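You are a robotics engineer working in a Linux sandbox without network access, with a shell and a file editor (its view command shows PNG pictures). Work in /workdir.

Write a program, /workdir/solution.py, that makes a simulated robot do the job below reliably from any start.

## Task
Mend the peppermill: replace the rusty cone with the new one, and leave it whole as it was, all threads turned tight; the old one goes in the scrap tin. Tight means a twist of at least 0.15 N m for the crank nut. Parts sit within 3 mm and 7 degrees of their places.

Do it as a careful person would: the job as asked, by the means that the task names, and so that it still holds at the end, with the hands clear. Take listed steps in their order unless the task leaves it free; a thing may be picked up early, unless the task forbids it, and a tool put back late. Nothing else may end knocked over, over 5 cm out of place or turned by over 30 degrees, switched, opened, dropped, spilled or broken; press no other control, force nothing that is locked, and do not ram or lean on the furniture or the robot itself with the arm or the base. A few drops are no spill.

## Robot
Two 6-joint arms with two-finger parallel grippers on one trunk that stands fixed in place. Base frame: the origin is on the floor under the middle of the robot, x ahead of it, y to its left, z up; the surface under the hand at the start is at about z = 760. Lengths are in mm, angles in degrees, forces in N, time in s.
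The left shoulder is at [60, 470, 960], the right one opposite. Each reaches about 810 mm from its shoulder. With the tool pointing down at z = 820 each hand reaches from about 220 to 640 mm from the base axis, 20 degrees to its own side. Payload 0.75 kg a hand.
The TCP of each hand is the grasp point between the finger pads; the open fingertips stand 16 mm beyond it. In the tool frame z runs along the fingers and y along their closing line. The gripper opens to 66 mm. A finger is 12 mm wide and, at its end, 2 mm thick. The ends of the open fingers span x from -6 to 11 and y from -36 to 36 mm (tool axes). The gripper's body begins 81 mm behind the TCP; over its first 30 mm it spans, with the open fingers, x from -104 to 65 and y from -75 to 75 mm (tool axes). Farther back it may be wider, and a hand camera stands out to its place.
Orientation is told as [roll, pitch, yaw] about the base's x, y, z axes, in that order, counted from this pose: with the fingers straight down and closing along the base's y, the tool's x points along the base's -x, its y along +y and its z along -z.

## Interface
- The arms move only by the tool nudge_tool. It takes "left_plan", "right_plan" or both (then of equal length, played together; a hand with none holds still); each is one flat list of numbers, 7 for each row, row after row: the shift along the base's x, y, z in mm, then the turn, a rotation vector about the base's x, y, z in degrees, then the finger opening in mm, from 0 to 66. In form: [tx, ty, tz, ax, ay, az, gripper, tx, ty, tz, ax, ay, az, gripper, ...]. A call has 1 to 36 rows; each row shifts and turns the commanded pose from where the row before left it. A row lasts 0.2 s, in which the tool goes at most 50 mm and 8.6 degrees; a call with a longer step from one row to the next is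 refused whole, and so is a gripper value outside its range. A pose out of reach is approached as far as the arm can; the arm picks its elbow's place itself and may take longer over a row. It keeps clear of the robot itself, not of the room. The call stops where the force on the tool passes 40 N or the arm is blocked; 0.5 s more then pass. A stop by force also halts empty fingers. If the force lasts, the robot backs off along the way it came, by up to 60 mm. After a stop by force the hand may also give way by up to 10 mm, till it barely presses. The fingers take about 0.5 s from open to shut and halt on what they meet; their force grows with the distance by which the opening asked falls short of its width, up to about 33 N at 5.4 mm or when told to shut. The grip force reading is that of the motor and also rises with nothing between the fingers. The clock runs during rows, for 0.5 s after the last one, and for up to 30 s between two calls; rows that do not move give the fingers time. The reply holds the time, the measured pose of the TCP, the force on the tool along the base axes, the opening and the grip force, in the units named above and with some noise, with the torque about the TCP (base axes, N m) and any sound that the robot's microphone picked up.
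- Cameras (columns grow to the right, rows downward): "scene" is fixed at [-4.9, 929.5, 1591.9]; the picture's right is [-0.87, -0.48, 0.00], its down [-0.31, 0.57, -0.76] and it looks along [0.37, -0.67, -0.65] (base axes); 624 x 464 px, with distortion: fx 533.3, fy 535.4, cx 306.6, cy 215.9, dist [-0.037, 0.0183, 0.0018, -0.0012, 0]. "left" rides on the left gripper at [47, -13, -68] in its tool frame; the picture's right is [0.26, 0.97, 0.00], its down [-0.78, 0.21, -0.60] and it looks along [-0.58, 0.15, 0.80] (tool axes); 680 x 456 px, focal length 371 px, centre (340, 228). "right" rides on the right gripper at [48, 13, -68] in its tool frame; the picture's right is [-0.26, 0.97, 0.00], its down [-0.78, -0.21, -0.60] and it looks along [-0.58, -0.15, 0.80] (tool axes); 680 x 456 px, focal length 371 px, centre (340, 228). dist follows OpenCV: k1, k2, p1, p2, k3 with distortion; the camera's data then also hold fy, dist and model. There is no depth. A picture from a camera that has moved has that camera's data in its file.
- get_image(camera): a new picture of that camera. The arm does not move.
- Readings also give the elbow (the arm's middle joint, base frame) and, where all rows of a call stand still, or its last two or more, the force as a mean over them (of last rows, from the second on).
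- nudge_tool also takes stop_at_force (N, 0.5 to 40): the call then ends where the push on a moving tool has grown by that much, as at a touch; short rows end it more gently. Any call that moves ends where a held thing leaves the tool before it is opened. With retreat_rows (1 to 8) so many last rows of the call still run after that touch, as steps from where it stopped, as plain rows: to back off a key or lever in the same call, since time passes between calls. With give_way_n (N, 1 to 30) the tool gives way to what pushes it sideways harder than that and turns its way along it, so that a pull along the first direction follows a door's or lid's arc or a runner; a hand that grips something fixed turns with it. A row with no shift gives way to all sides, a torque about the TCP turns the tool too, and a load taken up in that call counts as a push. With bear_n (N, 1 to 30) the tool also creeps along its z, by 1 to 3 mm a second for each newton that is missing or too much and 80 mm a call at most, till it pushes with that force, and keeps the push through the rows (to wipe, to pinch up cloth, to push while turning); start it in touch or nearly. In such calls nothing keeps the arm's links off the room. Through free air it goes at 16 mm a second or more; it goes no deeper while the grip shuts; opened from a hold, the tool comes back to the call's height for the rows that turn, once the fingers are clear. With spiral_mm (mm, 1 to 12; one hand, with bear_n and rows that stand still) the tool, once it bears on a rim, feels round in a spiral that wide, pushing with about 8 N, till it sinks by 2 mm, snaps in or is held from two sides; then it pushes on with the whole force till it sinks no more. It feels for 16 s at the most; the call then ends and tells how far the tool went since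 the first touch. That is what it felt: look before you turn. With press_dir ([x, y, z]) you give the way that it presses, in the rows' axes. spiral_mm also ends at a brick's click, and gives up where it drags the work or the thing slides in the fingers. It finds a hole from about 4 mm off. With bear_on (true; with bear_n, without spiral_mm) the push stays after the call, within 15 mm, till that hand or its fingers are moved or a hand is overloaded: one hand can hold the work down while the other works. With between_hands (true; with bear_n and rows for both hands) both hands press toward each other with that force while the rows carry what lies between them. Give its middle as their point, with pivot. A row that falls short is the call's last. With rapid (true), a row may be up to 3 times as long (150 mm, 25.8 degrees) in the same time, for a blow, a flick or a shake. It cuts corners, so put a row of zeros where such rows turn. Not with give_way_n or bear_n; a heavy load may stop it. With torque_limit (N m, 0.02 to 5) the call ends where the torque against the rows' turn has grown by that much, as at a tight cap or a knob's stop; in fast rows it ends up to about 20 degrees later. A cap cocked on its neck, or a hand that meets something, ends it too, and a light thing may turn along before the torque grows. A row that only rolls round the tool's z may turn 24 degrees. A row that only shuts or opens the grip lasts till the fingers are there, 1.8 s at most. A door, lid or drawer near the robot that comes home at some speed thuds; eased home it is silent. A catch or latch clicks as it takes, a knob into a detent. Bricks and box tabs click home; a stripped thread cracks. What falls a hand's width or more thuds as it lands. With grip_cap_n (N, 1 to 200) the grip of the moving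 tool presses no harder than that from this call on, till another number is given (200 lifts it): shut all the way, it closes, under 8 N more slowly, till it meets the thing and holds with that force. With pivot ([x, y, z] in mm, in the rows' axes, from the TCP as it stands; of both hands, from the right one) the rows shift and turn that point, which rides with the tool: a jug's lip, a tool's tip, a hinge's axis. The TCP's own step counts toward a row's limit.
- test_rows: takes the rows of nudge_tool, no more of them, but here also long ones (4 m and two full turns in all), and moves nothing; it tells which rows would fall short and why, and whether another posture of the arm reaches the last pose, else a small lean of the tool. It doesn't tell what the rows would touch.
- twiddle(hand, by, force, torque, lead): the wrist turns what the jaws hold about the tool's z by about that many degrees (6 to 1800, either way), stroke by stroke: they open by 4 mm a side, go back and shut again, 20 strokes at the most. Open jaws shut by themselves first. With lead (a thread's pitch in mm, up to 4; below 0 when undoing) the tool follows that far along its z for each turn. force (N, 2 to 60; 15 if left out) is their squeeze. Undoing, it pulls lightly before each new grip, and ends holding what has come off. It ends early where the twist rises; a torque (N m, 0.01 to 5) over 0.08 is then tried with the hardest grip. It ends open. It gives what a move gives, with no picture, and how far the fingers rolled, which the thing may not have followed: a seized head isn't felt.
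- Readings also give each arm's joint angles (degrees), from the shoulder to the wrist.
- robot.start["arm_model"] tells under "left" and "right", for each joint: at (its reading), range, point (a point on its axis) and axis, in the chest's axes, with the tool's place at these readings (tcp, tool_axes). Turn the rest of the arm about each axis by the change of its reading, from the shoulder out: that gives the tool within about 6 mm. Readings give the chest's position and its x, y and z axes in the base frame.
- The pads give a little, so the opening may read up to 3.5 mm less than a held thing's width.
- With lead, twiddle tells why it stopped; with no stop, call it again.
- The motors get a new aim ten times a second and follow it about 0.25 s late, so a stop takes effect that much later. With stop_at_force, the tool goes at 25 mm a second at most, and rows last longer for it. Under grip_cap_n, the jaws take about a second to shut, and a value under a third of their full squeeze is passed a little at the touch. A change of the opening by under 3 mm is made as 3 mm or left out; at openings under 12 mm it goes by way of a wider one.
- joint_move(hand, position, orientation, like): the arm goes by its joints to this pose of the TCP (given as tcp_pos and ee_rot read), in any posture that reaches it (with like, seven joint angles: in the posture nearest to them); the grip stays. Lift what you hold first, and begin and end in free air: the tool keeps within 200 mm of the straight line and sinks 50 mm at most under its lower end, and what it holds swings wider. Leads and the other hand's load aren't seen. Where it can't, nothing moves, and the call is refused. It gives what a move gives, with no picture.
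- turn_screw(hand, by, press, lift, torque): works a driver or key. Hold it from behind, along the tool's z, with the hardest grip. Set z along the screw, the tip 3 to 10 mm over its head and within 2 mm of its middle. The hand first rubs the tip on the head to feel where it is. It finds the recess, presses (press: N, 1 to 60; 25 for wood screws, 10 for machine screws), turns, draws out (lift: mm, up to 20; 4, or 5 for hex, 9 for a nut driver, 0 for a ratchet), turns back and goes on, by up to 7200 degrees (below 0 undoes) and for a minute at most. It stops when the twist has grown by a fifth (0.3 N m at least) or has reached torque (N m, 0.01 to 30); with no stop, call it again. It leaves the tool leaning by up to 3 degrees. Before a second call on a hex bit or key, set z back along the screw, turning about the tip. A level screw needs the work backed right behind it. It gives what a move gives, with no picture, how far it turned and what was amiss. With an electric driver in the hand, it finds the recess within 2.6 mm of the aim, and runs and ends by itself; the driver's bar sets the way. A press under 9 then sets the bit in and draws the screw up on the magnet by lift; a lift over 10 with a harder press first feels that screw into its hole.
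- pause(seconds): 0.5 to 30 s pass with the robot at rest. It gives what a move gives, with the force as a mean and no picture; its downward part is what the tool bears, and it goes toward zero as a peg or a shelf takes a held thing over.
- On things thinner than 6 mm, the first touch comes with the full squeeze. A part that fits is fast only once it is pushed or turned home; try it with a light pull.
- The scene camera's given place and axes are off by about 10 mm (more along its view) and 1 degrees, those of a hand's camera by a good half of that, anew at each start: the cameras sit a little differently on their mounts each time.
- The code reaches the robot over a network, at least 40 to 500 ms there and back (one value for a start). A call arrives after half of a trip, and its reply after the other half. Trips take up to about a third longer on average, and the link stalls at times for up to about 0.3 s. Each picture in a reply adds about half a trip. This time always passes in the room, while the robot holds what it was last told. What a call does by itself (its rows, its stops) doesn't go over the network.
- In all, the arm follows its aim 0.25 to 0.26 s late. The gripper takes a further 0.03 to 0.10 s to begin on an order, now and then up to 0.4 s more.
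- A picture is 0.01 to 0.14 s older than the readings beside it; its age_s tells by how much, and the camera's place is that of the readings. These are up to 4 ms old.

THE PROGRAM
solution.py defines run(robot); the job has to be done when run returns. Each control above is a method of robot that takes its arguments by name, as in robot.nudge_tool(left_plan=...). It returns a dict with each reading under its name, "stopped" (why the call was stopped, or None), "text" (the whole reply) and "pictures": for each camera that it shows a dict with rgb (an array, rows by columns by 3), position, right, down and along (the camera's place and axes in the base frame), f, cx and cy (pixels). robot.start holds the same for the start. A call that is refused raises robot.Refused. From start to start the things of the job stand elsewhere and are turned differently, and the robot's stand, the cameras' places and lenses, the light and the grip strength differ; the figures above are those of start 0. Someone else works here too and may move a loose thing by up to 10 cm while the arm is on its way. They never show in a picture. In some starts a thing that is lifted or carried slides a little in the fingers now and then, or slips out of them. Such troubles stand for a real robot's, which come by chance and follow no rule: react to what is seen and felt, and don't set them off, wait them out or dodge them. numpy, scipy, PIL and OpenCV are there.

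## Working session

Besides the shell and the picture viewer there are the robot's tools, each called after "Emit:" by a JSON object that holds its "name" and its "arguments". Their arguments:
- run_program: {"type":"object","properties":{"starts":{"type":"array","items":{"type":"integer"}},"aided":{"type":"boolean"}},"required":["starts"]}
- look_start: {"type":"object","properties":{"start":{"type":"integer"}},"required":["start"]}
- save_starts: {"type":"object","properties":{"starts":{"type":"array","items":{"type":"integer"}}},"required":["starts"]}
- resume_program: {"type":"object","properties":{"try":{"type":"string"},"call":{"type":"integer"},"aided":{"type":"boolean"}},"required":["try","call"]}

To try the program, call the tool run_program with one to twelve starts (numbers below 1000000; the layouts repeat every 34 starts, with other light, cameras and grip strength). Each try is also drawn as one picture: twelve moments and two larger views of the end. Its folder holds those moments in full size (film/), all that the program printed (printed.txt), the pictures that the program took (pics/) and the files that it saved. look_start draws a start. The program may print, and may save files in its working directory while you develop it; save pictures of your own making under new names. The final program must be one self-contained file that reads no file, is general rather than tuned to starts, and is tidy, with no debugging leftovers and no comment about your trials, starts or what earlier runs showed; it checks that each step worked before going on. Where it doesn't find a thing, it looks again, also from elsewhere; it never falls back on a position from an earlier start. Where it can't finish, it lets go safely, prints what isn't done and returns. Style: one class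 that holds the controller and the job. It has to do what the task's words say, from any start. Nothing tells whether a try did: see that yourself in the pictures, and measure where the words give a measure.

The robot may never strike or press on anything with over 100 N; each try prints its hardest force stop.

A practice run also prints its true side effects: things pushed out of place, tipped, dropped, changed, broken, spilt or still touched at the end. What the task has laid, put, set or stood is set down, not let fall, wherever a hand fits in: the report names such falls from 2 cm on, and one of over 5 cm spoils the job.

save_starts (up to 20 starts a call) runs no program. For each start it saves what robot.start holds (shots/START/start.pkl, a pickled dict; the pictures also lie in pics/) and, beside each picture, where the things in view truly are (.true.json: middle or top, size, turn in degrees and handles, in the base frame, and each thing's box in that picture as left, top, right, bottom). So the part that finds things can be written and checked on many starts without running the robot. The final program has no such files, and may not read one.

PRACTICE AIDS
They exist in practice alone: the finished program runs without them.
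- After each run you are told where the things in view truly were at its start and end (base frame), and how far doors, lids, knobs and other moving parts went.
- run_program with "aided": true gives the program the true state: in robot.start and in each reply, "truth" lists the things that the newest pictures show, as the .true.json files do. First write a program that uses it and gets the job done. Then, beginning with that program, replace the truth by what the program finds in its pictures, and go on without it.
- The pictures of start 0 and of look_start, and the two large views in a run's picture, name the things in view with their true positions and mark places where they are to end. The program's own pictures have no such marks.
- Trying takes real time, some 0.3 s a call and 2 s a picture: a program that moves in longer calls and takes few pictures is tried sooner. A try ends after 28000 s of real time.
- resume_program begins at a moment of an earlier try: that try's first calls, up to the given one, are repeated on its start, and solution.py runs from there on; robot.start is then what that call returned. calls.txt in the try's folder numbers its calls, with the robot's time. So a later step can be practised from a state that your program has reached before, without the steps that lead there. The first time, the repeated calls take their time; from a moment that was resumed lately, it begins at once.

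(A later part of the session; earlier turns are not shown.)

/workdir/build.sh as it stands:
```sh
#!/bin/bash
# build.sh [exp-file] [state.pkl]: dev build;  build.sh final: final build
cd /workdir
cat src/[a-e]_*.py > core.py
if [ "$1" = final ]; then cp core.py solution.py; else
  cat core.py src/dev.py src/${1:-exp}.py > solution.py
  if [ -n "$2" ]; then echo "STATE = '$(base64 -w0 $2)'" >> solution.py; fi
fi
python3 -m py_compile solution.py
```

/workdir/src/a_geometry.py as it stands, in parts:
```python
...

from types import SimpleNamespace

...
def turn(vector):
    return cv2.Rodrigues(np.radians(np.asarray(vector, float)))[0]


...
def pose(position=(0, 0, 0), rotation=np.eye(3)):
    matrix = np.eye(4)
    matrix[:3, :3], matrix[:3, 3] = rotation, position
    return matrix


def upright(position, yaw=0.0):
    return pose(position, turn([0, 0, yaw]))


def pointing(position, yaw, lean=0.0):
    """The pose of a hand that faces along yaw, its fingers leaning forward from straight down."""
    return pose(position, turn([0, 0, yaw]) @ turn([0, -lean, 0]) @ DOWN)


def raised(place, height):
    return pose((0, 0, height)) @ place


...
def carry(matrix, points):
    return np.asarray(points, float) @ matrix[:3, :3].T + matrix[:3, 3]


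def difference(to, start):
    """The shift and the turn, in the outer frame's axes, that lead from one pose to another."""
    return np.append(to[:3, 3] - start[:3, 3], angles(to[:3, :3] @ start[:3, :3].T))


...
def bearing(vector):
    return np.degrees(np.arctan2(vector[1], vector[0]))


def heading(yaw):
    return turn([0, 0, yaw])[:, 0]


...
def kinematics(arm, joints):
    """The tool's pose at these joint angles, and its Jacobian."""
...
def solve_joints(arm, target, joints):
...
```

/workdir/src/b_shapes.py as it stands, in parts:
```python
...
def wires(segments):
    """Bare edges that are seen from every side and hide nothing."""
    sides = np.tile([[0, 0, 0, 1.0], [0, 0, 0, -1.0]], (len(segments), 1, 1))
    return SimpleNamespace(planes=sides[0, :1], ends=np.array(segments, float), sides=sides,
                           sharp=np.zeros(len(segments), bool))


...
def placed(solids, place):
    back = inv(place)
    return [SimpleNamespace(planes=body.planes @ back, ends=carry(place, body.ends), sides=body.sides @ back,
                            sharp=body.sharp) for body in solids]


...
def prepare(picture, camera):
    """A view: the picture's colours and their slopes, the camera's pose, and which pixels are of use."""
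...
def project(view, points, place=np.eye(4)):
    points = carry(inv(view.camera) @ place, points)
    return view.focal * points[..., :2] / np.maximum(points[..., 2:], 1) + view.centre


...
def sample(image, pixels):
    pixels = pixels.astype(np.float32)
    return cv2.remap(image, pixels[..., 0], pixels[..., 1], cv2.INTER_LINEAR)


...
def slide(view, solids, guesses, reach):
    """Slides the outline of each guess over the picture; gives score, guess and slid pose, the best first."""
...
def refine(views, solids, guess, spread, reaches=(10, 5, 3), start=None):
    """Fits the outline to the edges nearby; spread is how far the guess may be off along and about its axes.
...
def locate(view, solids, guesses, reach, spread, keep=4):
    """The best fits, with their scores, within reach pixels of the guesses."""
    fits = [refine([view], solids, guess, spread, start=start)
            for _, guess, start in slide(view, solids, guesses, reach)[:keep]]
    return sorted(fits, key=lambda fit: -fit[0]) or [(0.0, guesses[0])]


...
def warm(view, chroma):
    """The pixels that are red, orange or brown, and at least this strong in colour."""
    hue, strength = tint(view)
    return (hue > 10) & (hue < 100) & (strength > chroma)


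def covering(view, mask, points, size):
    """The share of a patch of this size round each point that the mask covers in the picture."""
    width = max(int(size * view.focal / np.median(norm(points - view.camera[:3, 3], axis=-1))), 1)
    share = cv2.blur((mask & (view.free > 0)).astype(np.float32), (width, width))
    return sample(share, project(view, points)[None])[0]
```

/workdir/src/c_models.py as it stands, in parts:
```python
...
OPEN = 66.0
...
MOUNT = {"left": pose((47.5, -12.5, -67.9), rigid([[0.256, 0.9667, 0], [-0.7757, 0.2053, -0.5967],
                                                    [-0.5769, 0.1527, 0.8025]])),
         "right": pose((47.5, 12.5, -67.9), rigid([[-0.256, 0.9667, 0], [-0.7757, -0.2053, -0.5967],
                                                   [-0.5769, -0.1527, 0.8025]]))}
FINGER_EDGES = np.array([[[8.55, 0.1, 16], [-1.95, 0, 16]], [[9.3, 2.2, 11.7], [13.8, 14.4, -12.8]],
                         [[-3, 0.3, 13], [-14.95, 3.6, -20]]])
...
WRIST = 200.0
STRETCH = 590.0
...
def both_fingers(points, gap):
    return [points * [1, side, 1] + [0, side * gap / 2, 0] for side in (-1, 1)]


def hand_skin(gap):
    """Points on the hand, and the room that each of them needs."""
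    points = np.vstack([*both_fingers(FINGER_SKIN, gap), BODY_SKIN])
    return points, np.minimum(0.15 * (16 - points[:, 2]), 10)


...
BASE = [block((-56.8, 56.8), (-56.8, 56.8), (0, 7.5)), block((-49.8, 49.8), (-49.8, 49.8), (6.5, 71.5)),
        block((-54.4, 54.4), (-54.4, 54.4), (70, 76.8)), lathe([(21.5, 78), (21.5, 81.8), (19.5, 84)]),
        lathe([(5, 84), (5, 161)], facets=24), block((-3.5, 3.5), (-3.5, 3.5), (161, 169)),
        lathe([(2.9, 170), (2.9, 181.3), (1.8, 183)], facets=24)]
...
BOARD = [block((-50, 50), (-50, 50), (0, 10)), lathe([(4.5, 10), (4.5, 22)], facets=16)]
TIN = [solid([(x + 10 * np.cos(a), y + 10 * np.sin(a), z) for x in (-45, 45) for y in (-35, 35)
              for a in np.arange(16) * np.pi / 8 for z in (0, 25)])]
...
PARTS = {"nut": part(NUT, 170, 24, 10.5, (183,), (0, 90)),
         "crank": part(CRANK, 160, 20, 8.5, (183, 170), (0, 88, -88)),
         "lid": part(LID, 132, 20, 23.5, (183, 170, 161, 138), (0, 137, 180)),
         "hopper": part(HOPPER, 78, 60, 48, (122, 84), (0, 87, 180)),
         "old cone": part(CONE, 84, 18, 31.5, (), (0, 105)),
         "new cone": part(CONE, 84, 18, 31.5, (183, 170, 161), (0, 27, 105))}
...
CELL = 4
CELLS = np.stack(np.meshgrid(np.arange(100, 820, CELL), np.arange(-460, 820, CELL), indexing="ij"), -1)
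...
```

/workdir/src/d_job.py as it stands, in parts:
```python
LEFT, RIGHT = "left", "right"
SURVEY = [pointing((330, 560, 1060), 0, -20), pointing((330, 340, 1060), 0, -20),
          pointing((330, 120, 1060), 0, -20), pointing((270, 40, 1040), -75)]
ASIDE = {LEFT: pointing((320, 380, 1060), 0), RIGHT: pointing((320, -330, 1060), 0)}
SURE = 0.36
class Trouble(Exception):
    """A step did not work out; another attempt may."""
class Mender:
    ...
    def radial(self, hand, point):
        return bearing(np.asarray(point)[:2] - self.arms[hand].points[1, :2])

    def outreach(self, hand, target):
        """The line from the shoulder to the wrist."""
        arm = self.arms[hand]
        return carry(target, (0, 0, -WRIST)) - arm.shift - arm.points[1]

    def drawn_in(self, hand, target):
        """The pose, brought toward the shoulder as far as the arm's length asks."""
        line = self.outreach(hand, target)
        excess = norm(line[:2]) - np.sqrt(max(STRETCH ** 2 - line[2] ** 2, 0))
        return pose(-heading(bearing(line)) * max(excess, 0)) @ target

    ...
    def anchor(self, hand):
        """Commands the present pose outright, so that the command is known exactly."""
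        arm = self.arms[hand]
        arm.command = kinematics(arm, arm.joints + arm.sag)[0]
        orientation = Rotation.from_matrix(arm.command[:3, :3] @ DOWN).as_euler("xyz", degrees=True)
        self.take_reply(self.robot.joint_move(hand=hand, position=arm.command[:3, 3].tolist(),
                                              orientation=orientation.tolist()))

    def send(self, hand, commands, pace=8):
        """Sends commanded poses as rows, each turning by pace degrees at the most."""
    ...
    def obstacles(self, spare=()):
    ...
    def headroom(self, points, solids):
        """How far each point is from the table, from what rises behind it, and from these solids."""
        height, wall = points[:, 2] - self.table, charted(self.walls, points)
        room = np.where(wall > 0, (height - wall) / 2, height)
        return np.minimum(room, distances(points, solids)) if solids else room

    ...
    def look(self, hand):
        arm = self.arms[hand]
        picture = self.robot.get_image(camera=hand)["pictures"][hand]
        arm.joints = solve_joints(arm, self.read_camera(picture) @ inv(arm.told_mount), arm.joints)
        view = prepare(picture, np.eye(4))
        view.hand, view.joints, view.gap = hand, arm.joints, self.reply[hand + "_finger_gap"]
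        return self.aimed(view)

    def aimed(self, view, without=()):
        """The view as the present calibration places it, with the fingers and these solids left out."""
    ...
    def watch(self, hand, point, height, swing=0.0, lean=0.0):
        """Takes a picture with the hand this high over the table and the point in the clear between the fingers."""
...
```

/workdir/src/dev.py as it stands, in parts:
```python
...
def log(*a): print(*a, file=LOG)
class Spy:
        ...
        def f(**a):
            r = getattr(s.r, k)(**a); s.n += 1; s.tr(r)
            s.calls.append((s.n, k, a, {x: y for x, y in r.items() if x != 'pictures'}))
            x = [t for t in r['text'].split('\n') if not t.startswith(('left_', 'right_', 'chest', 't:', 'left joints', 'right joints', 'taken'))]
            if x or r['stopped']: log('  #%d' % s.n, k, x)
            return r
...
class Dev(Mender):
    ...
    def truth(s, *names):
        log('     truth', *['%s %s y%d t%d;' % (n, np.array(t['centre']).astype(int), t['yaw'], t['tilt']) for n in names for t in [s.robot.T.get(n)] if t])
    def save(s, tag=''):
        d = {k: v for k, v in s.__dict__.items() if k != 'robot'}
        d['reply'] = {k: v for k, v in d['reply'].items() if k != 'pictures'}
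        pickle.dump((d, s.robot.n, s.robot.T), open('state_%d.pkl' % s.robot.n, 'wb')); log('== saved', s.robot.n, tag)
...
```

```bash
cd /workdir; cat src/d_job.py
```

```text
LEFT, RIGHT = "left", "right"
SURVEY = [pointing((330, 560, 1060), 0, -20), pointing((330, 340, 1060), 0, -20),
          pointing((330, 120, 1060), 0, -20), pointing((270, 40, 1040), -75)]
ASIDE = {LEFT: pointing((320, 380, 1060), 0), RIGHT: pointing((320, -330, 1060), 0)}
SURE = 0.36


class Trouble(Exception):
    """A step did not work out; another attempt may."""


class Mender:
    def __init__(self, robot):
        self.robot = robot
        self.reply = robot.start
        self.arms = {hand: self.read_arm(hand) for hand in (LEFT, RIGHT)}
        self.table = 760.0
        self.mill = self.board = self.tin = None
        self.fitted = ["old cone", "hopper", "lid", "crank", "nut"]
        self.places = {}
        self.room = np.zeros(CELLS.shape[:2])
        self.walls = np.zeros(CELLS.shape[:2])
        self.surface = np.ones(CELLS.shape[:2], bool)

    # The arms

    def read_arm(self, hand):
        model, chest = self.reply["arm_model"][hand], np.array(self.reply["chest position"])
        axes = np.array(model["axis"])[JOINTS]
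        arm = SimpleNamespace(axes=axes / norm(axes, axis=1, keepdims=True),
                              points=np.array(model["point"])[JOINTS] + chest, rest=np.array(model["at"])[JOINTS],
                              limits=np.array(model["range"])[JOINTS].T,
                              tool=pose(chest + model["tcp"], rigid(model["tool_axes"])), offsets=np.zeros(6),
                              shift=np.zeros(3), doubt=4, sag=np.zeros(6), gap=OPEN, mount=MOUNT[hand],
                              nod=np.eye(4), command=self.read_tool(hand), held=None, grip=None)
        arm.joints = solve_joints(arm, self.read_tool(hand), arm.rest)
        arm.told_mount = inv(self.read_tool(hand)) @ self.read_camera(self.reply["pictures"][hand])
        return arm

    def read_tool(self, hand):
        rotation = Rotation.from_euler("xyz", self.reply[hand + "_ee_rot"], degrees=True).as_matrix()
        return pose(self.reply[hand + "_tcp_pos"], rotation @ DOWN)

    @staticmethod
    def read_camera(picture):
        return pose(picture["position"], rigid([picture["right"], picture["down"], picture["along"]]))

    def take_reply(self, reply):
        self.reply = reply
        for hand, arm in self.arms.items():
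            arm.joints = solve_joints(arm, self.read_tool(hand), np.array(reply[hand + "_joint angles"])[JOINTS])

    def tool(self, hand, joints=None):
        """Where the hand truly is at these joint readings, by the calibration."""
        arm = self.arms[hand]
        return pose(arm.shift) @ kinematics(arm, (arm.joints if joints is None else joints) + arm.offsets)[0]

    def joints_for(self, hand, target, near=None):
        arm = self.arms[hand]
        if near is None:
            radial = self.radial(hand, target[:3, 3])
            near = np.array([-radial, 15, 80, 0, 80, wrapped(bearing(target[:, 1]) - 90 - radial)])
        joints = solve_joints(arm, pose(-arm.shift) @ target, near + arm.offsets) - arm.offsets
        return np.append(joints[:5], wrapped(joints[5]))

    def radial(self, hand, point):
        return bearing(np.asarray(point)[:2] - self.arms[hand].points[1, :2])

    def outreach(self, hand, target):
        """The line from the shoulder to the wrist."""
        arm = self.arms[hand]
        return carry(target, (0, 0, -WRIST)) - arm.shift - arm.points[1]

    def drawn_in(self, hand, target):
        """The pose, brought toward the shoulder as far as the arm's length asks."""
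        line = self.outreach(hand, target)
        excess = norm(line[:2]) - np.sqrt(max(STRETCH ** 2 - line[2] ** 2, 0))
        return pose(-heading(bearing(line)) * max(excess, 0)) @ target

    def reaches(self, hand, target):
        """Whether the arm takes this pose with ease: off its joints' ends and off a straight elbow or wrist."""
        if norm(self.outreach(hand, target)) > STRETCH + 0.1:
            return False
        joints, (low, high) = self.joints_for(hand, target), self.arms[hand].limits
        return bool(norm(difference(self.tool(hand, joints), target)) < 0.1 and abs(joints[3]) < 80
                    and joints[4] > 20 and (joints > low + 10).all() and (joints < high - 10).all())

    def anchor(self, hand):
        """Commands the present pose outright, so that the command is known exactly."""
        arm = self.arms[hand]
        arm.command = kinematics(arm, arm.joints + arm.sag)[0]
        orientation = Rotation.from_matrix(arm.command[:3, :3] @ DOWN).as_euler("xyz", degrees=True)
        self.take_reply(self.robot.joint_move(hand=hand, position=arm.command[:3, 3].tolist(),
                                              orientation=orientation.tolist()))

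    def send(self, hand, commands, pace=8):
        """Sends commanded poses as rows, each turning by pace degrees at the most."""
        arm, rows = self.arms[hand], []
        for command in commands:
            step = difference(command, arm.command)
            count = int(max(norm(step[:3]) / 48, norm(step[3:]) / pace)) + 1
            rows += [[*map(float, step / count), float(arm.gap)]] * count
            arm.command = command
        for first in range(0, len(rows), 36):
            self.take_reply(self.robot.nudge_tool(**{hand + "_plan": sum(rows[first:first + 36], [])}))
            if self.reply["stopped"] or "out of reach" in self.reply["text"]:
                reason = self.reply["stopped"] or "a pose was out of reach"
                self.anchor(hand)
                raise Trouble(reason)

    def follow(self, hand, path, touching=False):
        """Leads the joints along a path, each commanded past its friction on the side that it moves to."""
        arm = self.arms[hand]
        play = np.clip(self.lag(hand) - arm.sag, -PLAY, PLAY)
        last, commands = arm.joints.copy(), []
        for index, joints in enumerate(path):
            way = path[min(index + 1, len(path) - 1)] - last
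            moving = np.abs(way) > LEAST_STEP
            play[moving] = (np.sign(way) * PLAY)[moving]
            last[moving] = joints[moving]
            commands.append(kinematics(arm, joints + arm.sag + play)[0])
        self.send(hand, commands + commands[-1:])
        if not touching:
            lag = self.lag(hand)
            arm.sag = lag - np.clip(lag - arm.sag, -PLAY, PLAY)

    def lag(self, hand):
        arm = self.arms[hand]
        return solve_joints(arm, arm.command, arm.joints) - arm.joints

    def relax(self, hand):
        """Lets the command ask for no more than staying here."""
        arm = self.arms[hand]
        self.send(hand, [kinematics(arm, arm.joints + arm.sag)[0]])

    def line(self, hand, joints, target, stride):
        """Joint angles on the straight line to a pose; the last joint turns the way that its ends allow."""
        end, unrolled = self.joints_for(hand, target), np.array([1, 1, 1, 1, 1, 0])
        start, near = self.tool(hand, joints * unrolled), joints * unrolled
        step = difference(self.tool(hand, end * unrolled), start)
        turning = norm(step[3:]) + abs(end[5] - joints[5])
        count = int(max(norm(step[:3]) / stride, turning / 7.5)) + 1
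        path = []
        for share in np.arange(1, count + 1) / count:
            near = self.joints_for(hand, advanced(start, step * share), near)
            path.append(near + (1 - unrolled) * (joints + (end - joints) * share))
        return path

    def move(self, hand, target, stride=8, touching=False):
        target = self.drawn_in(hand, target) if norm(self.outreach(hand, target)) > STRETCH + 8 else target
        self.follow(hand, self.line(hand, self.arms[hand].joints, target, stride), touching)

    def settle(self, hand, target, within=0.5, height=1.5):
        """Corrects the hand's pose; the wrist makes the steps that are too small for the big joints."""
        arm = self.arms[hand]
        weights = np.array([1, 1, min(1, within / height), 0.5, 0.5, 0.5])
        for _ in range(6):
            error = difference(target, self.tool(hand))
            if norm(error[:2]) < within and abs(error[2]) < height and norm(error[3:]) < 0.6 + within:
                break
            jacobian = kinematics(arm, arm.joints)[1]
            step = np.linalg.solve(jacobian, error)
            free = (np.abs(step) > LEAST_STEP) | (np.arange(6) > 2)
            step[:] = 0
            step[free] = np.linalg.lstsq(jacobian[:, free] * weights[:, None], error * weights, rcond=None)[0]
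            self.follow(hand, [arm.joints + step * min(1, 4 / np.abs(step).max())])

    def lower(self, hand, target, heights):
        """Goes down through these heights over a pose; gives the one at which something holds it up, or None."""
        for height in heights:
            self.move(hand, raised(target, height), stride=6, touching=True)
            reached = self.tool(hand)[2, 3] - target[2, 3]
            if reached > height + 3:
                return reached
        return None

    def roll(self, hand, angle, rise=0.0):
        """Turns the hand about its own axis, clockwise as seen from the wrist."""
        start, count = self.arms[hand].command, int(abs(angle) / 20) + 1
        self.send(hand, [shifted(start, np.array([0, 0, -rise, 0, 0, angle]) * (k + 1) / count)
                         for k in range(count)], pace=24)

    def set_gap(self, hand, gap):
        arm = self.arms[hand]
        arm.gap = min(gap, OPEN)
        self.send(hand, [arm.command] * 2)

    def holds(self, hand, name):
        return self.arms[hand].gap == 0 and abs(self.reply[hand + "_finger_gap"] - PARTS[name].width + 1) < 4

    # Keeping clear of things

    def obstacles(self, spare=()):
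        solids = [body for name, place in self.places.items() if name not in spare
                  for body in placed(PARTS[name].shape, place)]
        for shape, place in ((BOARD, self.board), (TIN, self.tin)):
            solids += placed(shape, place) if place is not None and "tin" not in spare else []
        if self.mill is not None and "mill" not in spare:
            solids += placed(ENVELOPE + (KNOB_ENVELOPE if "crank" in self.fitted else []), self.mill)
        return solids

    def headroom(self, points, solids):
        """How far each point is from the table, from what rises behind it, and from these solids."""
        height, wall = points[:, 2] - self.table, charted(self.walls, points)
        room = np.where(wall > 0, (height - wall) / 2, height)
        return np.minimum(room, distances(points, solids)) if solids else room

    def fits(self, hand, target, gap, solids, rise=40):
        """Whether the hand can come down to this pose from above."""
        points, need = hand_skin(gap)
        poses = (target, raised(target, rise))
        return (all((self.headroom(carry(place, points), solids) >= need).all() for place in poses)
                and all(self.reaches(hand, place) for place in poses))

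    def travel(self, hand, target):
        """Goes up, across and down to a pose, at the lowest level at which the hand and its load pass over all."""
        arm, solids = self.arms[hand], self.obstacles()
        points, need = hand_skin(max(arm.gap, self.reply[hand + "_finger_gap"]))
        if arm.held:
            load = carry(arm.grip, PARTS[arm.held].corners[::3])
            points, need = np.vstack([points, load]), np.append(need, np.zeros(len(load)))
        start, target = self.tool(hand), self.drawn_in(hand, target)
        lowest = max(start[2, 3], target[2, 3])
        for level in np.arange(lowest, max(self.table + 350, lowest + 1), 15):
            up, over = (self.drawn_in(hand, raised(place, level - place[2, 3])) for place in (start, target))
            rise = self.line(hand, arm.joints, up, 30)
            across = self.line(hand, rise[-1], over, 35)
            if all((self.headroom(carry(self.tool(hand, joints), points), solids) > need + 18).all()
                   for joints in across[:-1]):
                break
        self.follow(hand, rise + across + self.line(hand, across[-1], target, 20))

    # Seeing

    def look(self, hand):
        arm = self.arms[hand]
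        picture = self.robot.get_image(camera=hand)["pictures"][hand]
        arm.joints = solve_joints(arm, self.read_camera(picture) @ inv(arm.told_mount), arm.joints)
        view = prepare(picture, np.eye(4))
        view.hand, view.joints, view.gap = hand, arm.joints, self.reply[hand + "_finger_gap"]
        return self.aimed(view)

    def aimed(self, view, without=()):
        """The view as the present calibration places it, with the fingers and these solids left out."""
        arm, tool = self.arms[view.hand], self.tool(view.hand, view.joints)
        view = SimpleNamespace(**{**vars(view), "camera": tool @ arm.nod @ arm.mount})
        fingers = [solid(points) for points in both_fingers(FINGER_HULL, view.gap)]
        covered = silhouette(view, fingers, tool @ arm.nod, 4) | silhouette(view, without, np.eye(4), 4)
        view.free = (~covered).astype(np.uint8)
        return view

    def watch(self, hand, point, height, swing=0.0, lean=0.0):
        """Takes a picture with the hand this high over the table and the point in the clear between the fingers."""
        yaw = self.radial(hand, point) + swing
        back = (height + 70 - (point[2] - self.table)) * np.tan(np.radians(24 + lean)) - 47 - 1.1 * lean
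        target = pointing((*(point - heading(yaw) * back)[:2], self.table + height), yaw, lean)
        points, need = hand_skin(OPEN)
        solids = self.obstacles()
        while (self.headroom(carry(self.drawn_in(hand, target), points), solids) < need + 15).any():
            target = raised(target, 15)
        self.travel(hand, target)
        return self.look(hand)

    def calibrate_camera(self, views):
        """Finds where a hand's camera sits from the open fingers, which alone stay put from picture to picture."""
        mount = MOUNT[views[0].hand]
        picture = {**views[0].picture, "rgb": np.mean([view.picture["rgb"] for view in views], axis=0)}
        edges = [wires(points) for points in both_fingers(FINGER_EDGES, OPEN)]
        view = prepare(picture, mount)
        starts = slide(view, edges, [pose(mount[:3, 2] * depth) for depth in range(-24, 25, 2)], 70)[:5]
        score, tool = max((refine([view], edges, np.eye(4), (8, 8, 10, 0.5, 0.5, 0.5), start=start)
                           for _, _, start in starts), key=lambda fit: fit[0])
        if score < 0.55:
            raise Trouble("the fingers were not found in the picture")
        self.arms[views[0].hand].mount = inv(tool) @ mount
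        return score

    def calibrate_arm(self, sightings):
        """Finds the joints' offsets, the camera's nod and the mill's pose that explain these sightings of it."""
        arm = self.arms[LEFT]
        weights = np.array([1, 1, 1, 3, 3, 3]) / 0.5
        spread = np.array([0.01, 0.4, 0.4, 3, 3, 3, 0.3, 0.3, 0.3, 100, 100, 100, 100])
        mill = upright(self.mill[:3, 3], bearing(self.mill[:, 0]))

        def errors(x):
            stand = advanced(mill, np.array([*x[9:12], 0, 0, x[12]]))
            mount = pose(rotation=turn(x[6:9])) @ arm.mount
            return np.concatenate([difference(stand @ inv(mount @ seen), kinematics(arm, joints + x[:6])[0]) * weights
                                   for joints, seen in sightings] + [x / spread])

        fit = least_squares(errors, np.zeros(13), loss="soft_l1")
        arm.offsets, arm.nod = fit.x[:6], pose(rotation=turn(fit.x[6:9]))
        self.mill = advanced(mill, np.array([*fit.x[9:12], 0, 0, fit.x[12]]))
        self.table = self.mill[2, 3]
        return norm(fit.fun[:-13].reshape(-1, 6), axis=1) / 2

    def seat(self, name):
        return raised(self.mill, PARTS[name].seat)

    def mill_shape(self):
        """The mill as it stands, without a crank that hangs loose."""
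        names = [name for name in self.fitted if name != "crank" or "nut" in self.fitted]
        return BASE + [body for name in names for body in placed(PARTS[name].shape, pose((0, 0, PARTS[name].seat)))]

    def grid(self, pitch, height):
        """Points this high over the table, wherever something loose may lie."""
        cells = CELLS[::pitch // CELL, ::pitch // CELL][self.surface[::pitch // CELL, ::pitch // CELL]]
        return np.column_stack([cells, np.full(len(cells), self.table + height)])

    def spot(self, views, shape, height, chroma, yaws, without=()):
        """The best fit, with its score, of a large thing of warm colour that stands on the table."""
        fits = [(0.0, None)]
        for view in views:
            view, points = self.aimed(view, without), self.grid(48, height)
            share = covering(view, warm(view, chroma), points, 60)
            guesses = [upright((*points[k, :2], self.table), yaw)
                       for k in np.argsort(-share)[:8] if share[k] > 0.4 for yaw in yaws]
            doubt = self.arms[view.hand].doubt
            fits += locate(view, shape, guesses, 45, (30, 30, 2 * doubt, doubt, doubt, 10)) if guesses else []
        return max(fits, key=lambda fit: fit[0])

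    def find_mill(self, views):
        """Finds the mill, and calibrates the left arm by pictures of it from several sides."""
        arm, shape = self.arms[LEFT], self.mill_shape()
        score, self.mill = self.spot(views, shape, 78, 28, range(0, 360, 15))
        if score < 0.3:
            self.mill = None
            raise Trouble("the mill was not found")
        self.mill = upright((*self.mill[:2, 3], self.table), bearing(self.mill[:, 0]))
        close, sightings = [], []
        for height, swing, lean in ((300, 0, 0), (245, -50, 0), (245, 45, 0), (215, 0, 22), (235, 0, -8)):
            close.append(self.watch(LEFT, carry(self.mill, (0, 0, 95)), height, swing, lean))
            turns = (0, 90, 180, 270) if not sightings else (0,)
            guesses = [self.mill @ upright((0, 0, z), yaw) for yaw in turns for z in (-8, 0, 8)]
            score, place = locate(close[-1], shape, guesses, 70, (15, 15, 10, 4, 4, 6))[0]
            if score > SURE:
                sightings.append((close[-1].joints, inv(close[-1].camera) @ place))
                self.mill = place
                self.calibrate_arm(sightings)
        sightings = []
        for view in map(self.aimed, close):
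            score, place = max((refine([view], shape, self.mill, (4, 4, 4, 1.5, 1.5, 1.5), reaches)
                                for reaches in ((16, 10, 5, 3), (6, 3, 3))), key=lambda fit: fit[0])
            sightings += [(view.joints, inv(view.camera) @ place)] if score > SURE else []
        if len(sightings) < 3 or np.median(self.calibrate_arm(sightings)) > 2:
            raise Trouble("the pictures of the mill do not agree")
        arm.doubt = 1
        return close

    def chart(self, views):
        """Charts the bare table: the room round each cell, and how high large things may rise from their feet."""
        points = np.dstack([CELLS, np.full(CELLS.shape[:2], self.table)])
        seen, bare = np.zeros((2, *CELLS.shape[:2]))
        for view in views:
            view = self.aimed(view, placed(self.mill_shape(), self.mill))
            pixels, eye = project(view, points), view.camera[:3, 3]
            shown = sample(view.free, pixels) * (norm(points - eye, axis=2) < 2 * (eye[2] - self.table))
            seen += shown
            bare += shown * sample(bare_table(view).astype(np.uint8), pixels)
        free = (seen > 0) & (bare >= seen / 2)
        pieces = ndimage.label(free)[0]
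        free = pieces == np.bincount(pieces[free]).argmax()
        self.room = ndimage.distance_transform_edt(free) * CELL
        pieces = ndimage.label(ndimage.binary_opening(np.pad(~free, 4, constant_values=True), iterations=3))[0]
        outside = (pieces == pieces[0, 0])[4:-4, 4:-4]
        self.surface = ~outside
        behind = outside & (np.cumsum(free, axis=0) > 15)
        depth = ndimage.distance_transform_edt(~free) * CELL
        self.walls = np.minimum(2 * depth * (behind & (seen > 0)), 270)

    def survey(self):
        for hand in (RIGHT, LEFT):
            self.anchor(hand)
        self.move(RIGHT, ASIDE[RIGHT], stride=40)
        views = []
        for attempt, (x, y) in enumerate(((0, 0), (-40, -90), (30, 90))):
            for target in SURVEY:
                self.travel(LEFT, pose((x, y, 0)) @ target)
                views.append(self.look(LEFT))
            try:
                self.calibrate_camera(views)
                views += self.find_mill(views[-len(SURVEY):])
                break
            except Trouble:
                if attempt == 2:
                    raise
        self.chart(views)
        mill = placed(self.mill_shape(), self.mill)
        score, tin = self.spot(views, TIN, 10, 28, range(0, 180, 15), mill)
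        self.tin = tin if score > SURE else None
        known = mill + (placed(TIN, tin) if score > SURE else [])
        score, board = self.spot(views, BOARD, 10, 8, range(0, 90, 15), known)
        self.board = board if score > SURE else None
        return views
```

```bash
cd /workdir; cat /tmp/z.py; cat tools/show.py tools/mont.py tools/lay.py; cat src/exp.py; ls runs/012_start5 | head -50
```

```text
import sys,time; sys.path.insert(0,'/workdir/tools')
from show import *
from lay import truth
ims=[]
for s in (0,25,2,4,5,6,9,11):
    d=f'runs/012_start{s}/';m=state(glob.glob(d+'state*')[0]);g=sorted(glob.glob(d+'v*.png'))[:10];del g[4];V=[load(f) for f in g];A=m.arms['left'];T={**truth(s),**m.T}
    off,mount,mill=A.offsets,A.mount,m.mill;A.offsets=np.zeros(6);t=time.time();sc=m.calibrate_camera(V[:4]);print(s,'fing %.2f'%sc,difference(A.mount,mount),'%.1fs'%(time.time()-t));t=time.time()
    sc,p=m.spot(V[:4],m.mill_shape(),78,28,range(0,360,15));print('  mill %.2f'%sc,difference(p,mill),'%.1fs'%(time.time()-t));t=time.time()
    A.offsets,A.mount,A.doubt=off,mount,1;m.chart(V);ms=placed(m.mill_shape(),mill);sh=mill[:2,3]-T['brass hopper']['centre'][:2]
    sc,p=m.spot(V,TIN,10,28,range(0,180,15),ms);print('  tin %.2f'%sc,p[:2,3]-sh-T['scrap tin']['centre'][:2],'%.1fs'%(time.time()-t),end='');t=time.time()
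    sc,b=m.spot(V,BOARD,10,8,range(0,90,15),ms+placed(TIN,p));print('  board %.2f'%sc,b[:2,3]-sh-T.get('spares board',{'centre':[0,0]})['centre'][:2],'%.1fs'%(time.time()-t))
    ims.append(np.dstack([np.minimum(m.room*3,255),m.surface*100,m.walls*.9])[::-1,::-1].astype(np.uint8))
mont(ims,4,'v/a.png',1.1)
import sys,pickle,glob; sys.path[:0]=['/workdir','/workdir/tools']
from core import *
from mont import mont
np.set_printoptions(suppress=True,precision=2,linewidth=160)
def load(f,mask=True):
    d=pickle.load(open(f[:-4]+'.pkl','rb'));rgb=cv2.imread(f)[:,:,::-1].copy()
    v=prepare(dict(rgb=rgb,f=370.7,cx=340,cy=228),d['camera']);v.d=d;v.name=f;v.rgb=rgb/255;v.hand=d['hand'];v.joints=d['joints'];v.gap=d['gap']
    if mask: v.free[silhouette(v,[solid(p) for p in both_fingers(FINGER_HULL,d['gap'])],d['tool'],4)]=0
    return v
def draw(v,items=(),scale=1,gamma=.7,mask=False):
    im=cv2.resize((255*v.rgb[:,:,::-1]**gamma).astype(np.uint8),None,fx=scale,fy=scale,interpolation=cv2.INTER_CUBIC)
    if mask:
        cs,_=cv2.findContours(1-v.free,cv2.RETR_LIST,cv2.CHAIN_APPROX_NONE);cv2.drawContours(im,[(c*scale).astype(int) for c in cs],-1,(255,0,0),1)
    for k,(s,p) in enumerate(items):
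        c=contour(v,s,p)
        for q in c[1][c[3]]: cv2.circle(im,tuple(map(int,((q+.5)*scale-.5).round())),1 if scale>1.5 else 0,[(0,255,255),(255,0,255),(0,255,0),(0,0,255)][k%4],-1)
    return im
def millshape(f): return Mender.mill_shape(SimpleNamespace(fitted=f))

def state(f):
    import __main__
    d,n,T=pickle.load(open(f,'rb'));m=Mender(SimpleNamespace(start=pickle.load(open('/workdir/shots/1/start.pkl','rb'))));fresh=m.arms;m.__dict__.update(d);m.T=T
    for h in fresh:m.arms[h]=SimpleNamespace(**{**vars(fresh[h]),**vars(m.arms[h])})
    return m
def reaim(m,v):
    A=m.arms[v.d['hand']];tool=pose(A.shift)@kinematics(A,v.d['joints']+A.offsets)[0];v.camera=tool@A.mount;v.free[:]=1
    v.free[silhouette(v,[solid(p) for p in both_fingers(FINGER_HULL,v.d['gap'])],tool,4)]=0;return v
import cv2,sys,numpy as np
def mont(files,cols,out,scale=1,labels=None):
    ims=[cv2.imread(f) if isinstance(f,str) else f for f in files]
    ims=[cv2.resize(i,None,fx=scale,fy=scale,interpolation=cv2.INTER_AREA if scale<1 else cv2.INTER_CUBIC) for i in ims]
    h=max(i.shape[0] for i in ims);w=max(i.shape[1] for i in ims)
    rows=(len(ims)+cols-1)//cols
    M=np.zeros((rows*h,cols*w,3),np.uint8)
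    for k,i in enumerate(ims):
        r,c=divmod(k,cols);M[r*h:r*h+i.shape[0],c*w:c*w+i.shape[1]]=i
        l=labels[k] if labels else (files[k][-28:] if isinstance(files[k],str) else str(k))
        cv2.putText(M,str(l),(c*w+4,r*h+14),0,0.45,(0,0,0),3);cv2.putText(M,str(l),(c*w+4,r*h+14),0,0.45,(0,255,255),1)
    cv2.imwrite(out,M)
if __name__=='__main__':
    mont(sys.argv[4:],int(sys.argv[2]),sys.argv[1],float(sys.argv[3]))
import pickle,json,glob,numpy as np,cv2
def truth(s):
    T={}
    for f in glob.glob(f'/workdir/shots/{s%34}/pics/*.true.json'):
        for t in json.load(open(f))['things']:T[t['name']]=t
    return T
if __name__=='__main__':
    st=pickle.load(open('shots/1/start.pkl','rb'));print(st['arm_model']['left']['range'],st['arm_model']['right']['range'],st['arm_model']['left']['axis'])
    from mont import mont
    ims=[];names=set()
    for s in range(34):
        T=truth(s);names|=set(T);im=np.full((170,300,3),255,np.uint8);k=.27
        P=lambda x,y:(int((780-y)*k),int((830-x)*k))
        for n,t in T.items():
            if n in('scrap','brass hopper','hopper lid','crank nut') or 'centre' not in t:continue
            a=np.radians(t.get('yaw',0));R=np.array([[np.cos(a),-np.sin(a)],[np.sin(a),np.cos(a)]]);q=np.array([(-1,-1),(-1,1),(1,1),(1,-1)])*np.array(t.get('size',[20,20])[:2])/2@R.T+t['centre'][:2]
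            cv2.polylines(im,[np.array([P(*p) for p in q])],True,{'new cone':(255,0,0),'scrap tin':(0,0,255),'peppermill':(0,120,255)}.get(n,(0,0,0)),1)
        cv2.line(im,P(265,780),P(265,-330),(0,160,0))
        for y in(470,-470):cv2.circle(im,P(60,y),int(600*k),(200,200,200))
        ims.append(im)
    mont(ims,5,'v/a.png');print(names)
def exp(m, L):
    R = 'right'
    m.anchor(R); m.move(R, pointing((300, -330, 1070), 0)); m.anchor(L)
    for x, y, z, yaw, lean in [(330, 560, 1060, 0, -20), (330, 340, 1060, 0, -20), (330, 120, 1060, 0, -20), (270, 40, 1040, -75, 0)]:
        m.move(L, pointing((x, y, z), yaw, lean), stride=45); m.look(L)
    calib(m, L); m.save('calib')
    t = m.robot.T['new cone']; c = np.array(t['centre']) + np.append(m.mill[:2, 3] - m.robot.T['brass hopper']['centre'][:2], 0); r = m.radial(L, c)
    m.move(L, pointing(c + [0, 0, 230] - 30 * heading(r), r), stride=45)
    m.move(L, pointing(c + [0, 0, 140] - 30 * heading(r), r), stride=45); m.look(L)
    if norm(c[:2] - m.mill[:2, 3]) > 170 and c[0] < 490: m.move(L, pointing(c + [0, 0, 60], r), stride=45); m.look(L)
    m.move(R, pointing((370, -200, 1020), 20, -10), stride=45); m.look(R)
    pickle.dump(m.robot.T, open('truth.pkl', 'wb'))
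calls.pkl
calls.txt
film
film.png
log.txt
pics
printed.txt
solution.py
state_24.pkl
truth.pkl
v005.pkl
v005.png
v007.pkl
v007.png
v009.pkl
v009.png
v011.pkl
v011.png
v015.pkl
v015.png
v016.pkl
v016.png
v018.pkl
v018.png
v020.pkl
v020.png
v022.pkl
v022.png
v024.pkl
v024.png
v027.pkl
v027.png
v029.pkl
v029.png
v031.pkl
v031.png
```

```bash
cd /workdir; rm -f v/a.png; python3 tools/mont.py v/a.png 4 0.5 runs/012_start5/v0{05,07,09,11}.png runs/012_start9/v0{05,07,09,11}.png runs/012_start6/v0{05,07,09,11}.png && echo ok
```

```text
ok
```

View /workdir/v/a.png

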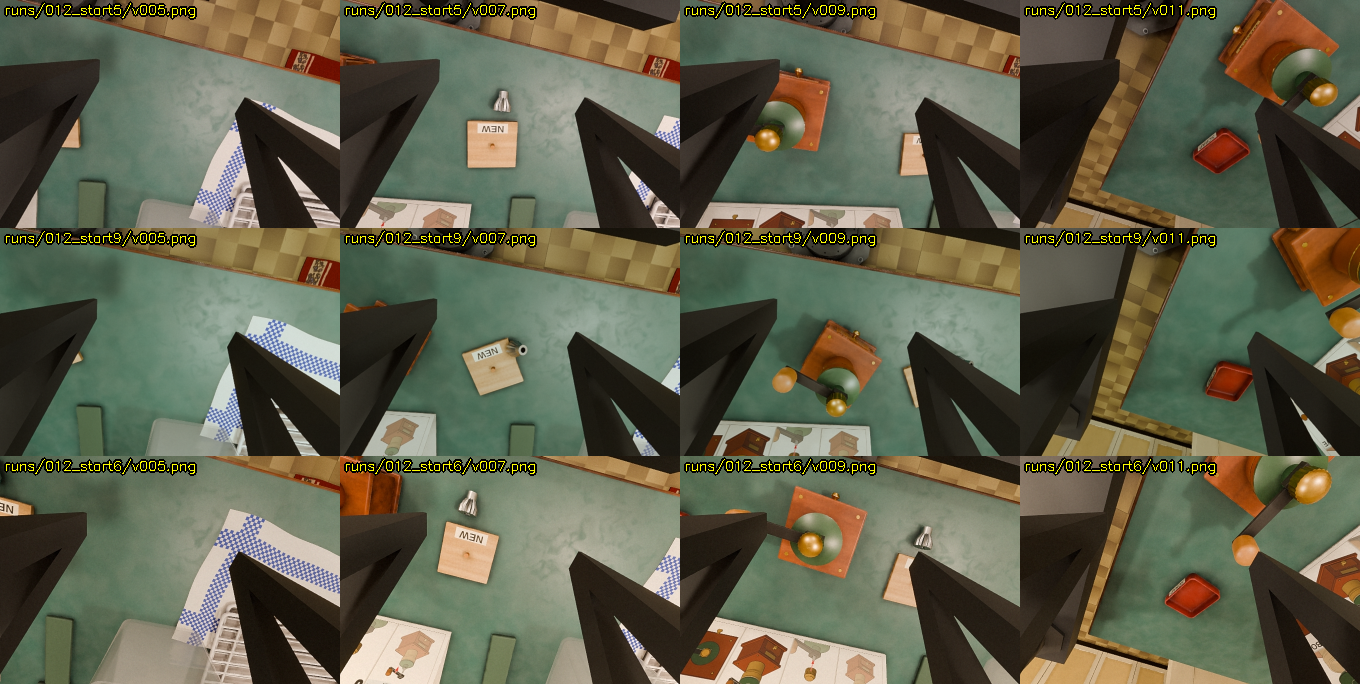

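```bash
cd /workdir; python3 - <<'E'
import re
s=open('src/d_job.py').read()
s=s.replace('''SURVEY = [pointing((330, 560, 1060), 0, -20), pointing((330, 340, 1060), 0, -20),
          pointing((330, 120, 1060), 0, -20), pointing((270, 40, 1040), -75)]
''','''SURVEY = {LEFT: [pointing((330, y, 1060), 0, -20) for y in (560, 360, 170, 30)],
          RIGHT: [pointing((340, y, 1060), 0, -20) for y in (-310, -180, -50)]}
''')
s=s.replace('''        self.fitted = ["old cone", "hopper", "lid", "crank", "nut"]
        self.places = {}
''','''        self.fitted = dict.fromkeys(["old cone", "hopper", "lid", "crank", "nut"], 0.0)
        self.places = {}
        self.scrapped = self.tight = False
''')
s=s.replace("shift=np.zeros(3), doubt=4, sag","base=np.eye(4), doubt=4, sag")
s=s.replace("return pose(arm.shift) @ kinematics","return arm.base @ kinematics")
s=s.replace("solve_joints(arm, pose(-arm.shift) @ target,","solve_joints(arm, inv(arm.base) @ target,")
s=s.replace("return carry(target, (0, 0, -WRIST)) - arm.shift - arm.points[1]","return carry(target, (0, 0, -WRIST)) - carry(arm.base, arm.points[1])")
s=s.replace("def send(self, hand, commands, pace=8):","def send(self, hand, commands, pace=8, **options):")
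i=s.index("    def watch(self")
s=s[:i]+'''    def watch(self, hand, point, height, swing=0.0, lean=0.0):
        """Takes a picture with the hand this high over the table and the point in the clear between the fingers."""
        yaw = self.radial(hand, point) + swing
        for lean in range(lean, max(lean, 30) + 1, 4):
            back = (height + 70 - (point[2] - self.table)) * np.tan(np.radians(24 + lean)) - 47 - 1.1 * lean
            target = pointing((*(point - heading(yaw) * back)[:2], self.table + height), yaw, lean)
            if norm(self.outreach(hand, target)) < STRETCH + 15:
                break
        solids = self.obstacles()
        while not self.clears(hand, self.drawn_in(hand, target), solids, 15):
            target = raised(target, 15)
        self.travel(hand, target)
        return self.look(hand)

    def sweep(self, hand, attempt=0):
        """Pictures of this hand's side of the table."""
        views = []
        for target in SURVEY[hand]:
            self.travel(hand, pose(((0, -40, 40)[attempt % 3], (0, -50, 50)[attempt % 3], 0)) @ target)
            views.append(self.look(hand))
        return views

    def calibrate_camera(self, views):
        """Finds where a hand's camera sits from the open fingers, which alone stay put from picture to picture."""
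        mount = MOUNT[views[0].hand]
        picture = {**views[0].picture, "rgb": np.mean([view.picture["rgb"] for view in views], axis=0)}
        edges = [wires(points) for points in both_fingers(FINGER_EDGES, OPEN)]
        view = prepare(picture, mount)
        starts = slide(view, edges, [pose(mount[:3, 2] * depth) for depth in range(-24, 25, 2)], 70)[:5]
        score, tool = max((refine([view], edges, np.eye(4), (8, 8, 10, 0.5, 0.5, 0.5), start=start)
                           for _, _, start in starts), key=SCORE)
        if score < 0.55:
            raise Trouble("the fingers were not found in the picture")
        self.arms[views[0].hand].mount = inv(tool) @ mount
        return score

    def reconcile(self, hand, sightings):
        """Finds the joints' offsets and the camera's nod that explain these sightings of the mill; gives the misfits.

        The left arm's sightings say where the mill is; the right arm's are brought into line with that."""
        arm = self.arms[hand]
        weights = np.array([1, 1, 1, 3, 3, 3]) / 0.5
        spread = np.array([0.01, 0.4, 0.4, 3, 3, 3, 0.3, 0.3, 0.3, 100, 100, 100, 100])

        def stand(x):
            return upright(self.mill[:3, 3] + x[9:12], bearing(self.mill[:, 0]) + x[12])

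        def errors(x):
            eye = inv(pose(rotation=turn(x[6:9])) @ arm.mount)
            return np.concatenate([difference(stand(x) @ inv(seen) @ eye, kinematics(arm, joints + x[:6])[0]) * weights
                                   for joints, seen in sightings] + [x / spread])

        fit = least_squares(errors, np.zeros(13), loss="soft_l1")
        arm.offsets, arm.nod = fit.x[:6], pose(rotation=turn(fit.x[6:9]))
        if hand == LEFT:
            self.mill = stand(fit.x)
            self.table = self.mill[2, 3]
        arm.base = self.mill @ inv(stand(fit.x))
        return norm(fit.fun[:-13].reshape(-1, 6), axis=1) / 2

    def calibrate_arm(self, hand):
        """Calibrates an arm by pictures of the mill from several sides, and gives these pictures."""
        shape, views, sightings = self.mill_shape(), [], []
        for height, swing, lean in ((300, 0, 0), (245, -50, 0), (245, 45, 0), (215, 0, 22), (235, 0, -8)):
            views.append(self.watch(hand, carry(self.mill, (0, 0, 95)), height, swing, lean))
            turns = range(0, 360, 15) if hand == LEFT and not sightings else (0,)
            guesses = [self.mill @ upright((0, 0, z), yaw) for yaw in turns for z in (-10, 10)]
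            score, place = locate(views[-1], shape, guesses, 70, (15, 15, 10, 4, 4, 6))[0]
            if score > SURE:
                sightings.append((views[-1].joints, inv(views[-1].camera) @ place))
                self.mill = place if hand == LEFT else self.mill
                self.reconcile(hand, sightings)
        sightings = []
        for view in map(self.aimed, views):
            score, place = max((refine([view], shape, self.mill, (4, 4, 4, 1.5, 1.5, 1.5), reaches)
                                for reaches in ((16, 10, 5, 3), (6, 3, 3))), key=SCORE)
            sightings += [(view.joints, inv(view.camera) @ place)] if score > SURE else []
        if len(sightings) < 3 or np.median(self.reconcile(hand, sightings)) > 2:
            raise Trouble("the pictures of the mill do not agree")
        self.arms[hand].doubt = 1
        return views

    def part_on_mill(self, name):
        return raised(self.mill, PARTS[name].seat + self.fitted.get(name, 0))

    def mill_shape(self, without=()):
        return BASE + [body for name, height in self.fitted.items() if name not in without
                       for body in placed(PARTS[name].shape, pose((0, 0, PARTS[name].seat + height)))]

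    def cells(self, height):
        return np.dstack([CELLS, np.full(CELLS.shape[:2], self.table + height)])

    def tally(self, views, test, height=0):
        """For each cell, whether the point this high over it is seen, and in what share of the views it passes."""
        points, (seen, passed) = self.cells(height), np.zeros((2, *CELLS.shape[:2]))
        for view in views:
            pixels, eye = project(view, points), view.camera[:3, 3]
            shown = sample(view.free, pixels) * (norm(points - eye, axis=2) < 2 * (eye[2] - self.table))
            seen += shown
            passed += shown * sample(test(view).astype(np.uint8), pixels)
        return seen > 0, passed / np.maximum(seen, 1)

    def spot(self, views, shape, height, chroma, yaws, without=()):
        """The best fit, with its score, of a large thing of warm colour that stands amid the bare table."""
        views = [self.aimed(view, without) for view in views]
        colour = ndimage.uniform_filter(self.tally(views, lambda view: warm(view, chroma), height)[1], 90 // CELL)
        bare = ndimage.binary_closing(np.pad(self.tally(views, bare_table)[1] > 0.4, 60), np.ones((50, 1)))
        likely = colour * bare[60:-60, 60:-60]
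        peaks = (likely == ndimage.maximum_filter(likely, 90 // CELL)) & (likely > 0.15)
        points, fits = self.cells(0)[peaks][np.argsort(-likely[peaks])[:4]], [(0.0, None)]
        for point in points:
            middle, guesses = point + (0, 0, height), [upright(point, yaw) for yaw in yaws]
            shown = [covering(view, view.free > 0, middle[None], 150)[0] for view in views]
            for view in (views[k] for k in np.argsort(shown)[-2:] if shown[k] > 0.4):
                doubt = self.arms[view.hand].doubt
                fits += locate(view, shape, guesses, 45, (30, 30, 2 * doubt, doubt, doubt, 10), 3)
        return max(fits, key=SCORE)

    def spot_mill(self, views):
        score, mill = self.spot(views, self.mill_shape(), 78, 28, range(0, 360, 15))
        if score < 0.2:
            raise Trouble("the mill was not found")
        self.mill = upright((*mill[:2, 3], self.table), bearing(mill[:, 0]))

    def chart(self, views):
        """Charts the table: the room round each cell, how high large things may rise there, the tin and the board."""
        mill = placed(self.mill_shape(), self.mill)
        seen, bare = self.tally([self.aimed(view, mill) for view in views], bare_table)
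        pieces = ndimage.label(bare >= 0.5)[0]
        free = pieces == np.bincount(pieces[pieces > 0]).argmax()
        self.room = ndimage.distance_transform_edt(free) * CELL
        pieces = ndimage.label(ndimage.binary_opening(np.pad(~free, 4, constant_values=True), iterations=3))[0]
        outside = (pieces == pieces[0, 0])[4:-4, 4:-4]
        self.surface = ~outside
        behind = outside & seen & (np.cumsum(free, axis=0) > 15)
        self.walls = np.minimum(2 * CELL * ndimage.distance_transform_edt(~free) * behind, 270)
        score, tin = self.spot(views, TIN, 10, 28, range(0, 180, 15), mill)
        self.tin = tin if score > SURE else None
        known = mill + (placed(TIN, tin) if score > SURE else [])
        score, board = self.spot(views, BOARD, 10, 8, range(0, 90, 15), known)
        self.board = board if score > SURE else None

    def survey(self):
        """Finds the mill, calibrates both arms and charts the table."""
        views = []
        for hand in (LEFT, RIGHT):
            self.anchor(hand)
        for hand, other in ((LEFT, RIGHT), (RIGHT, LEFT)):
            self.travel(other, ASIDE[other])
            for attempt in range(3):
                try:
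                    swept = self.sweep(hand, attempt)
                    self.calibrate_camera(swept)
                    if hand == LEFT:
                        self.spot_mill(swept)
                    views += swept + self.calibrate_arm(hand)
                    break
                except Trouble:
                    if attempt == 2:
                        raise
        self.travel(RIGHT, ASIDE[RIGHT])
        self.chart(views)
        return views
'''
s=s.replace("SURE = 0.36\n","SURE = 0.36\nSCORE = itemgetter(0)\n")
old=s[s.index("    def travel(self"):s.index("        start, target = self.tool(hand), self.drawn_in")]
s=s.replace(old,'''    def clears(self, hand, place, solids, margin):
        """Whether the hand, and what it holds, has this much room to spare at a pose."""
        arm = self.arms[hand]
        points, need = hand_skin(max(arm.gap, self.reply[hand + "_finger_gap"]))
        if arm.held:
            load = carry(arm.grip, PARTS[arm.held].corners[::3])
            points, need = np.vstack([points, load]), np.append(need, np.zeros(len(load)))
        return (self.headroom(carry(place, points), solids) > need + margin).all()

    def travel(self, hand, target):
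        """Goes up, across and down to a pose, at the lowest level at which the hand and its load pass over all."""
        arm, solids = self.arms[hand], self.obstacles()
''')
s=s.replace('''            if all((self.headroom(carry(self.tool(hand, joints), points), solids) > need + 18).all()
                   for joints in across[:-1]):''','''            if all(self.clears(hand, self.tool(hand, joints), solids, 18) for joints in across[:-1]):''')
open('src/d_job.py','w').write(s)
a=open('src/a_geometry.py').read()
a=a.replace("from types import","from operator import itemgetter\nfrom types import")
open('src/a_geometry.py','w').write(a)
E
cat > src/exp.py <<'E'
def exp(m, L):
    for n in ('calibrate_camera', 'reconcile', 'spot'):
        def wrap(f, n=n):
            def g(*a, **k):
                t = time.process_time(); r = f(*a, **k); log(n, '%.1fs' % (time.process_time() - t), r if n != 'spot' else ('%.2f' % r[0], r[1] is not None and r[1][:3, 3])); return r
            return g
        setattr(m, n, wrap(getattr(m, n)))
    m.survey()
    for n in ('calibrate_camera', 'reconcile', 'spot'): delattr(m, n)
    m.save('survey')
    for h in m.arms: log(h, m.arms[h].offsets, difference(m.arms[h].base, np.eye(4)), difference(m.arms[h].nod, np.eye(4)))
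    log('mill', m.mill[:3, 3], bearing(m.mill[:, 0])); m.truth('brass hopper', 'scrap tin', 'spares board', 'new cone')
E
./build.sh && echo built
```

```text
built
```

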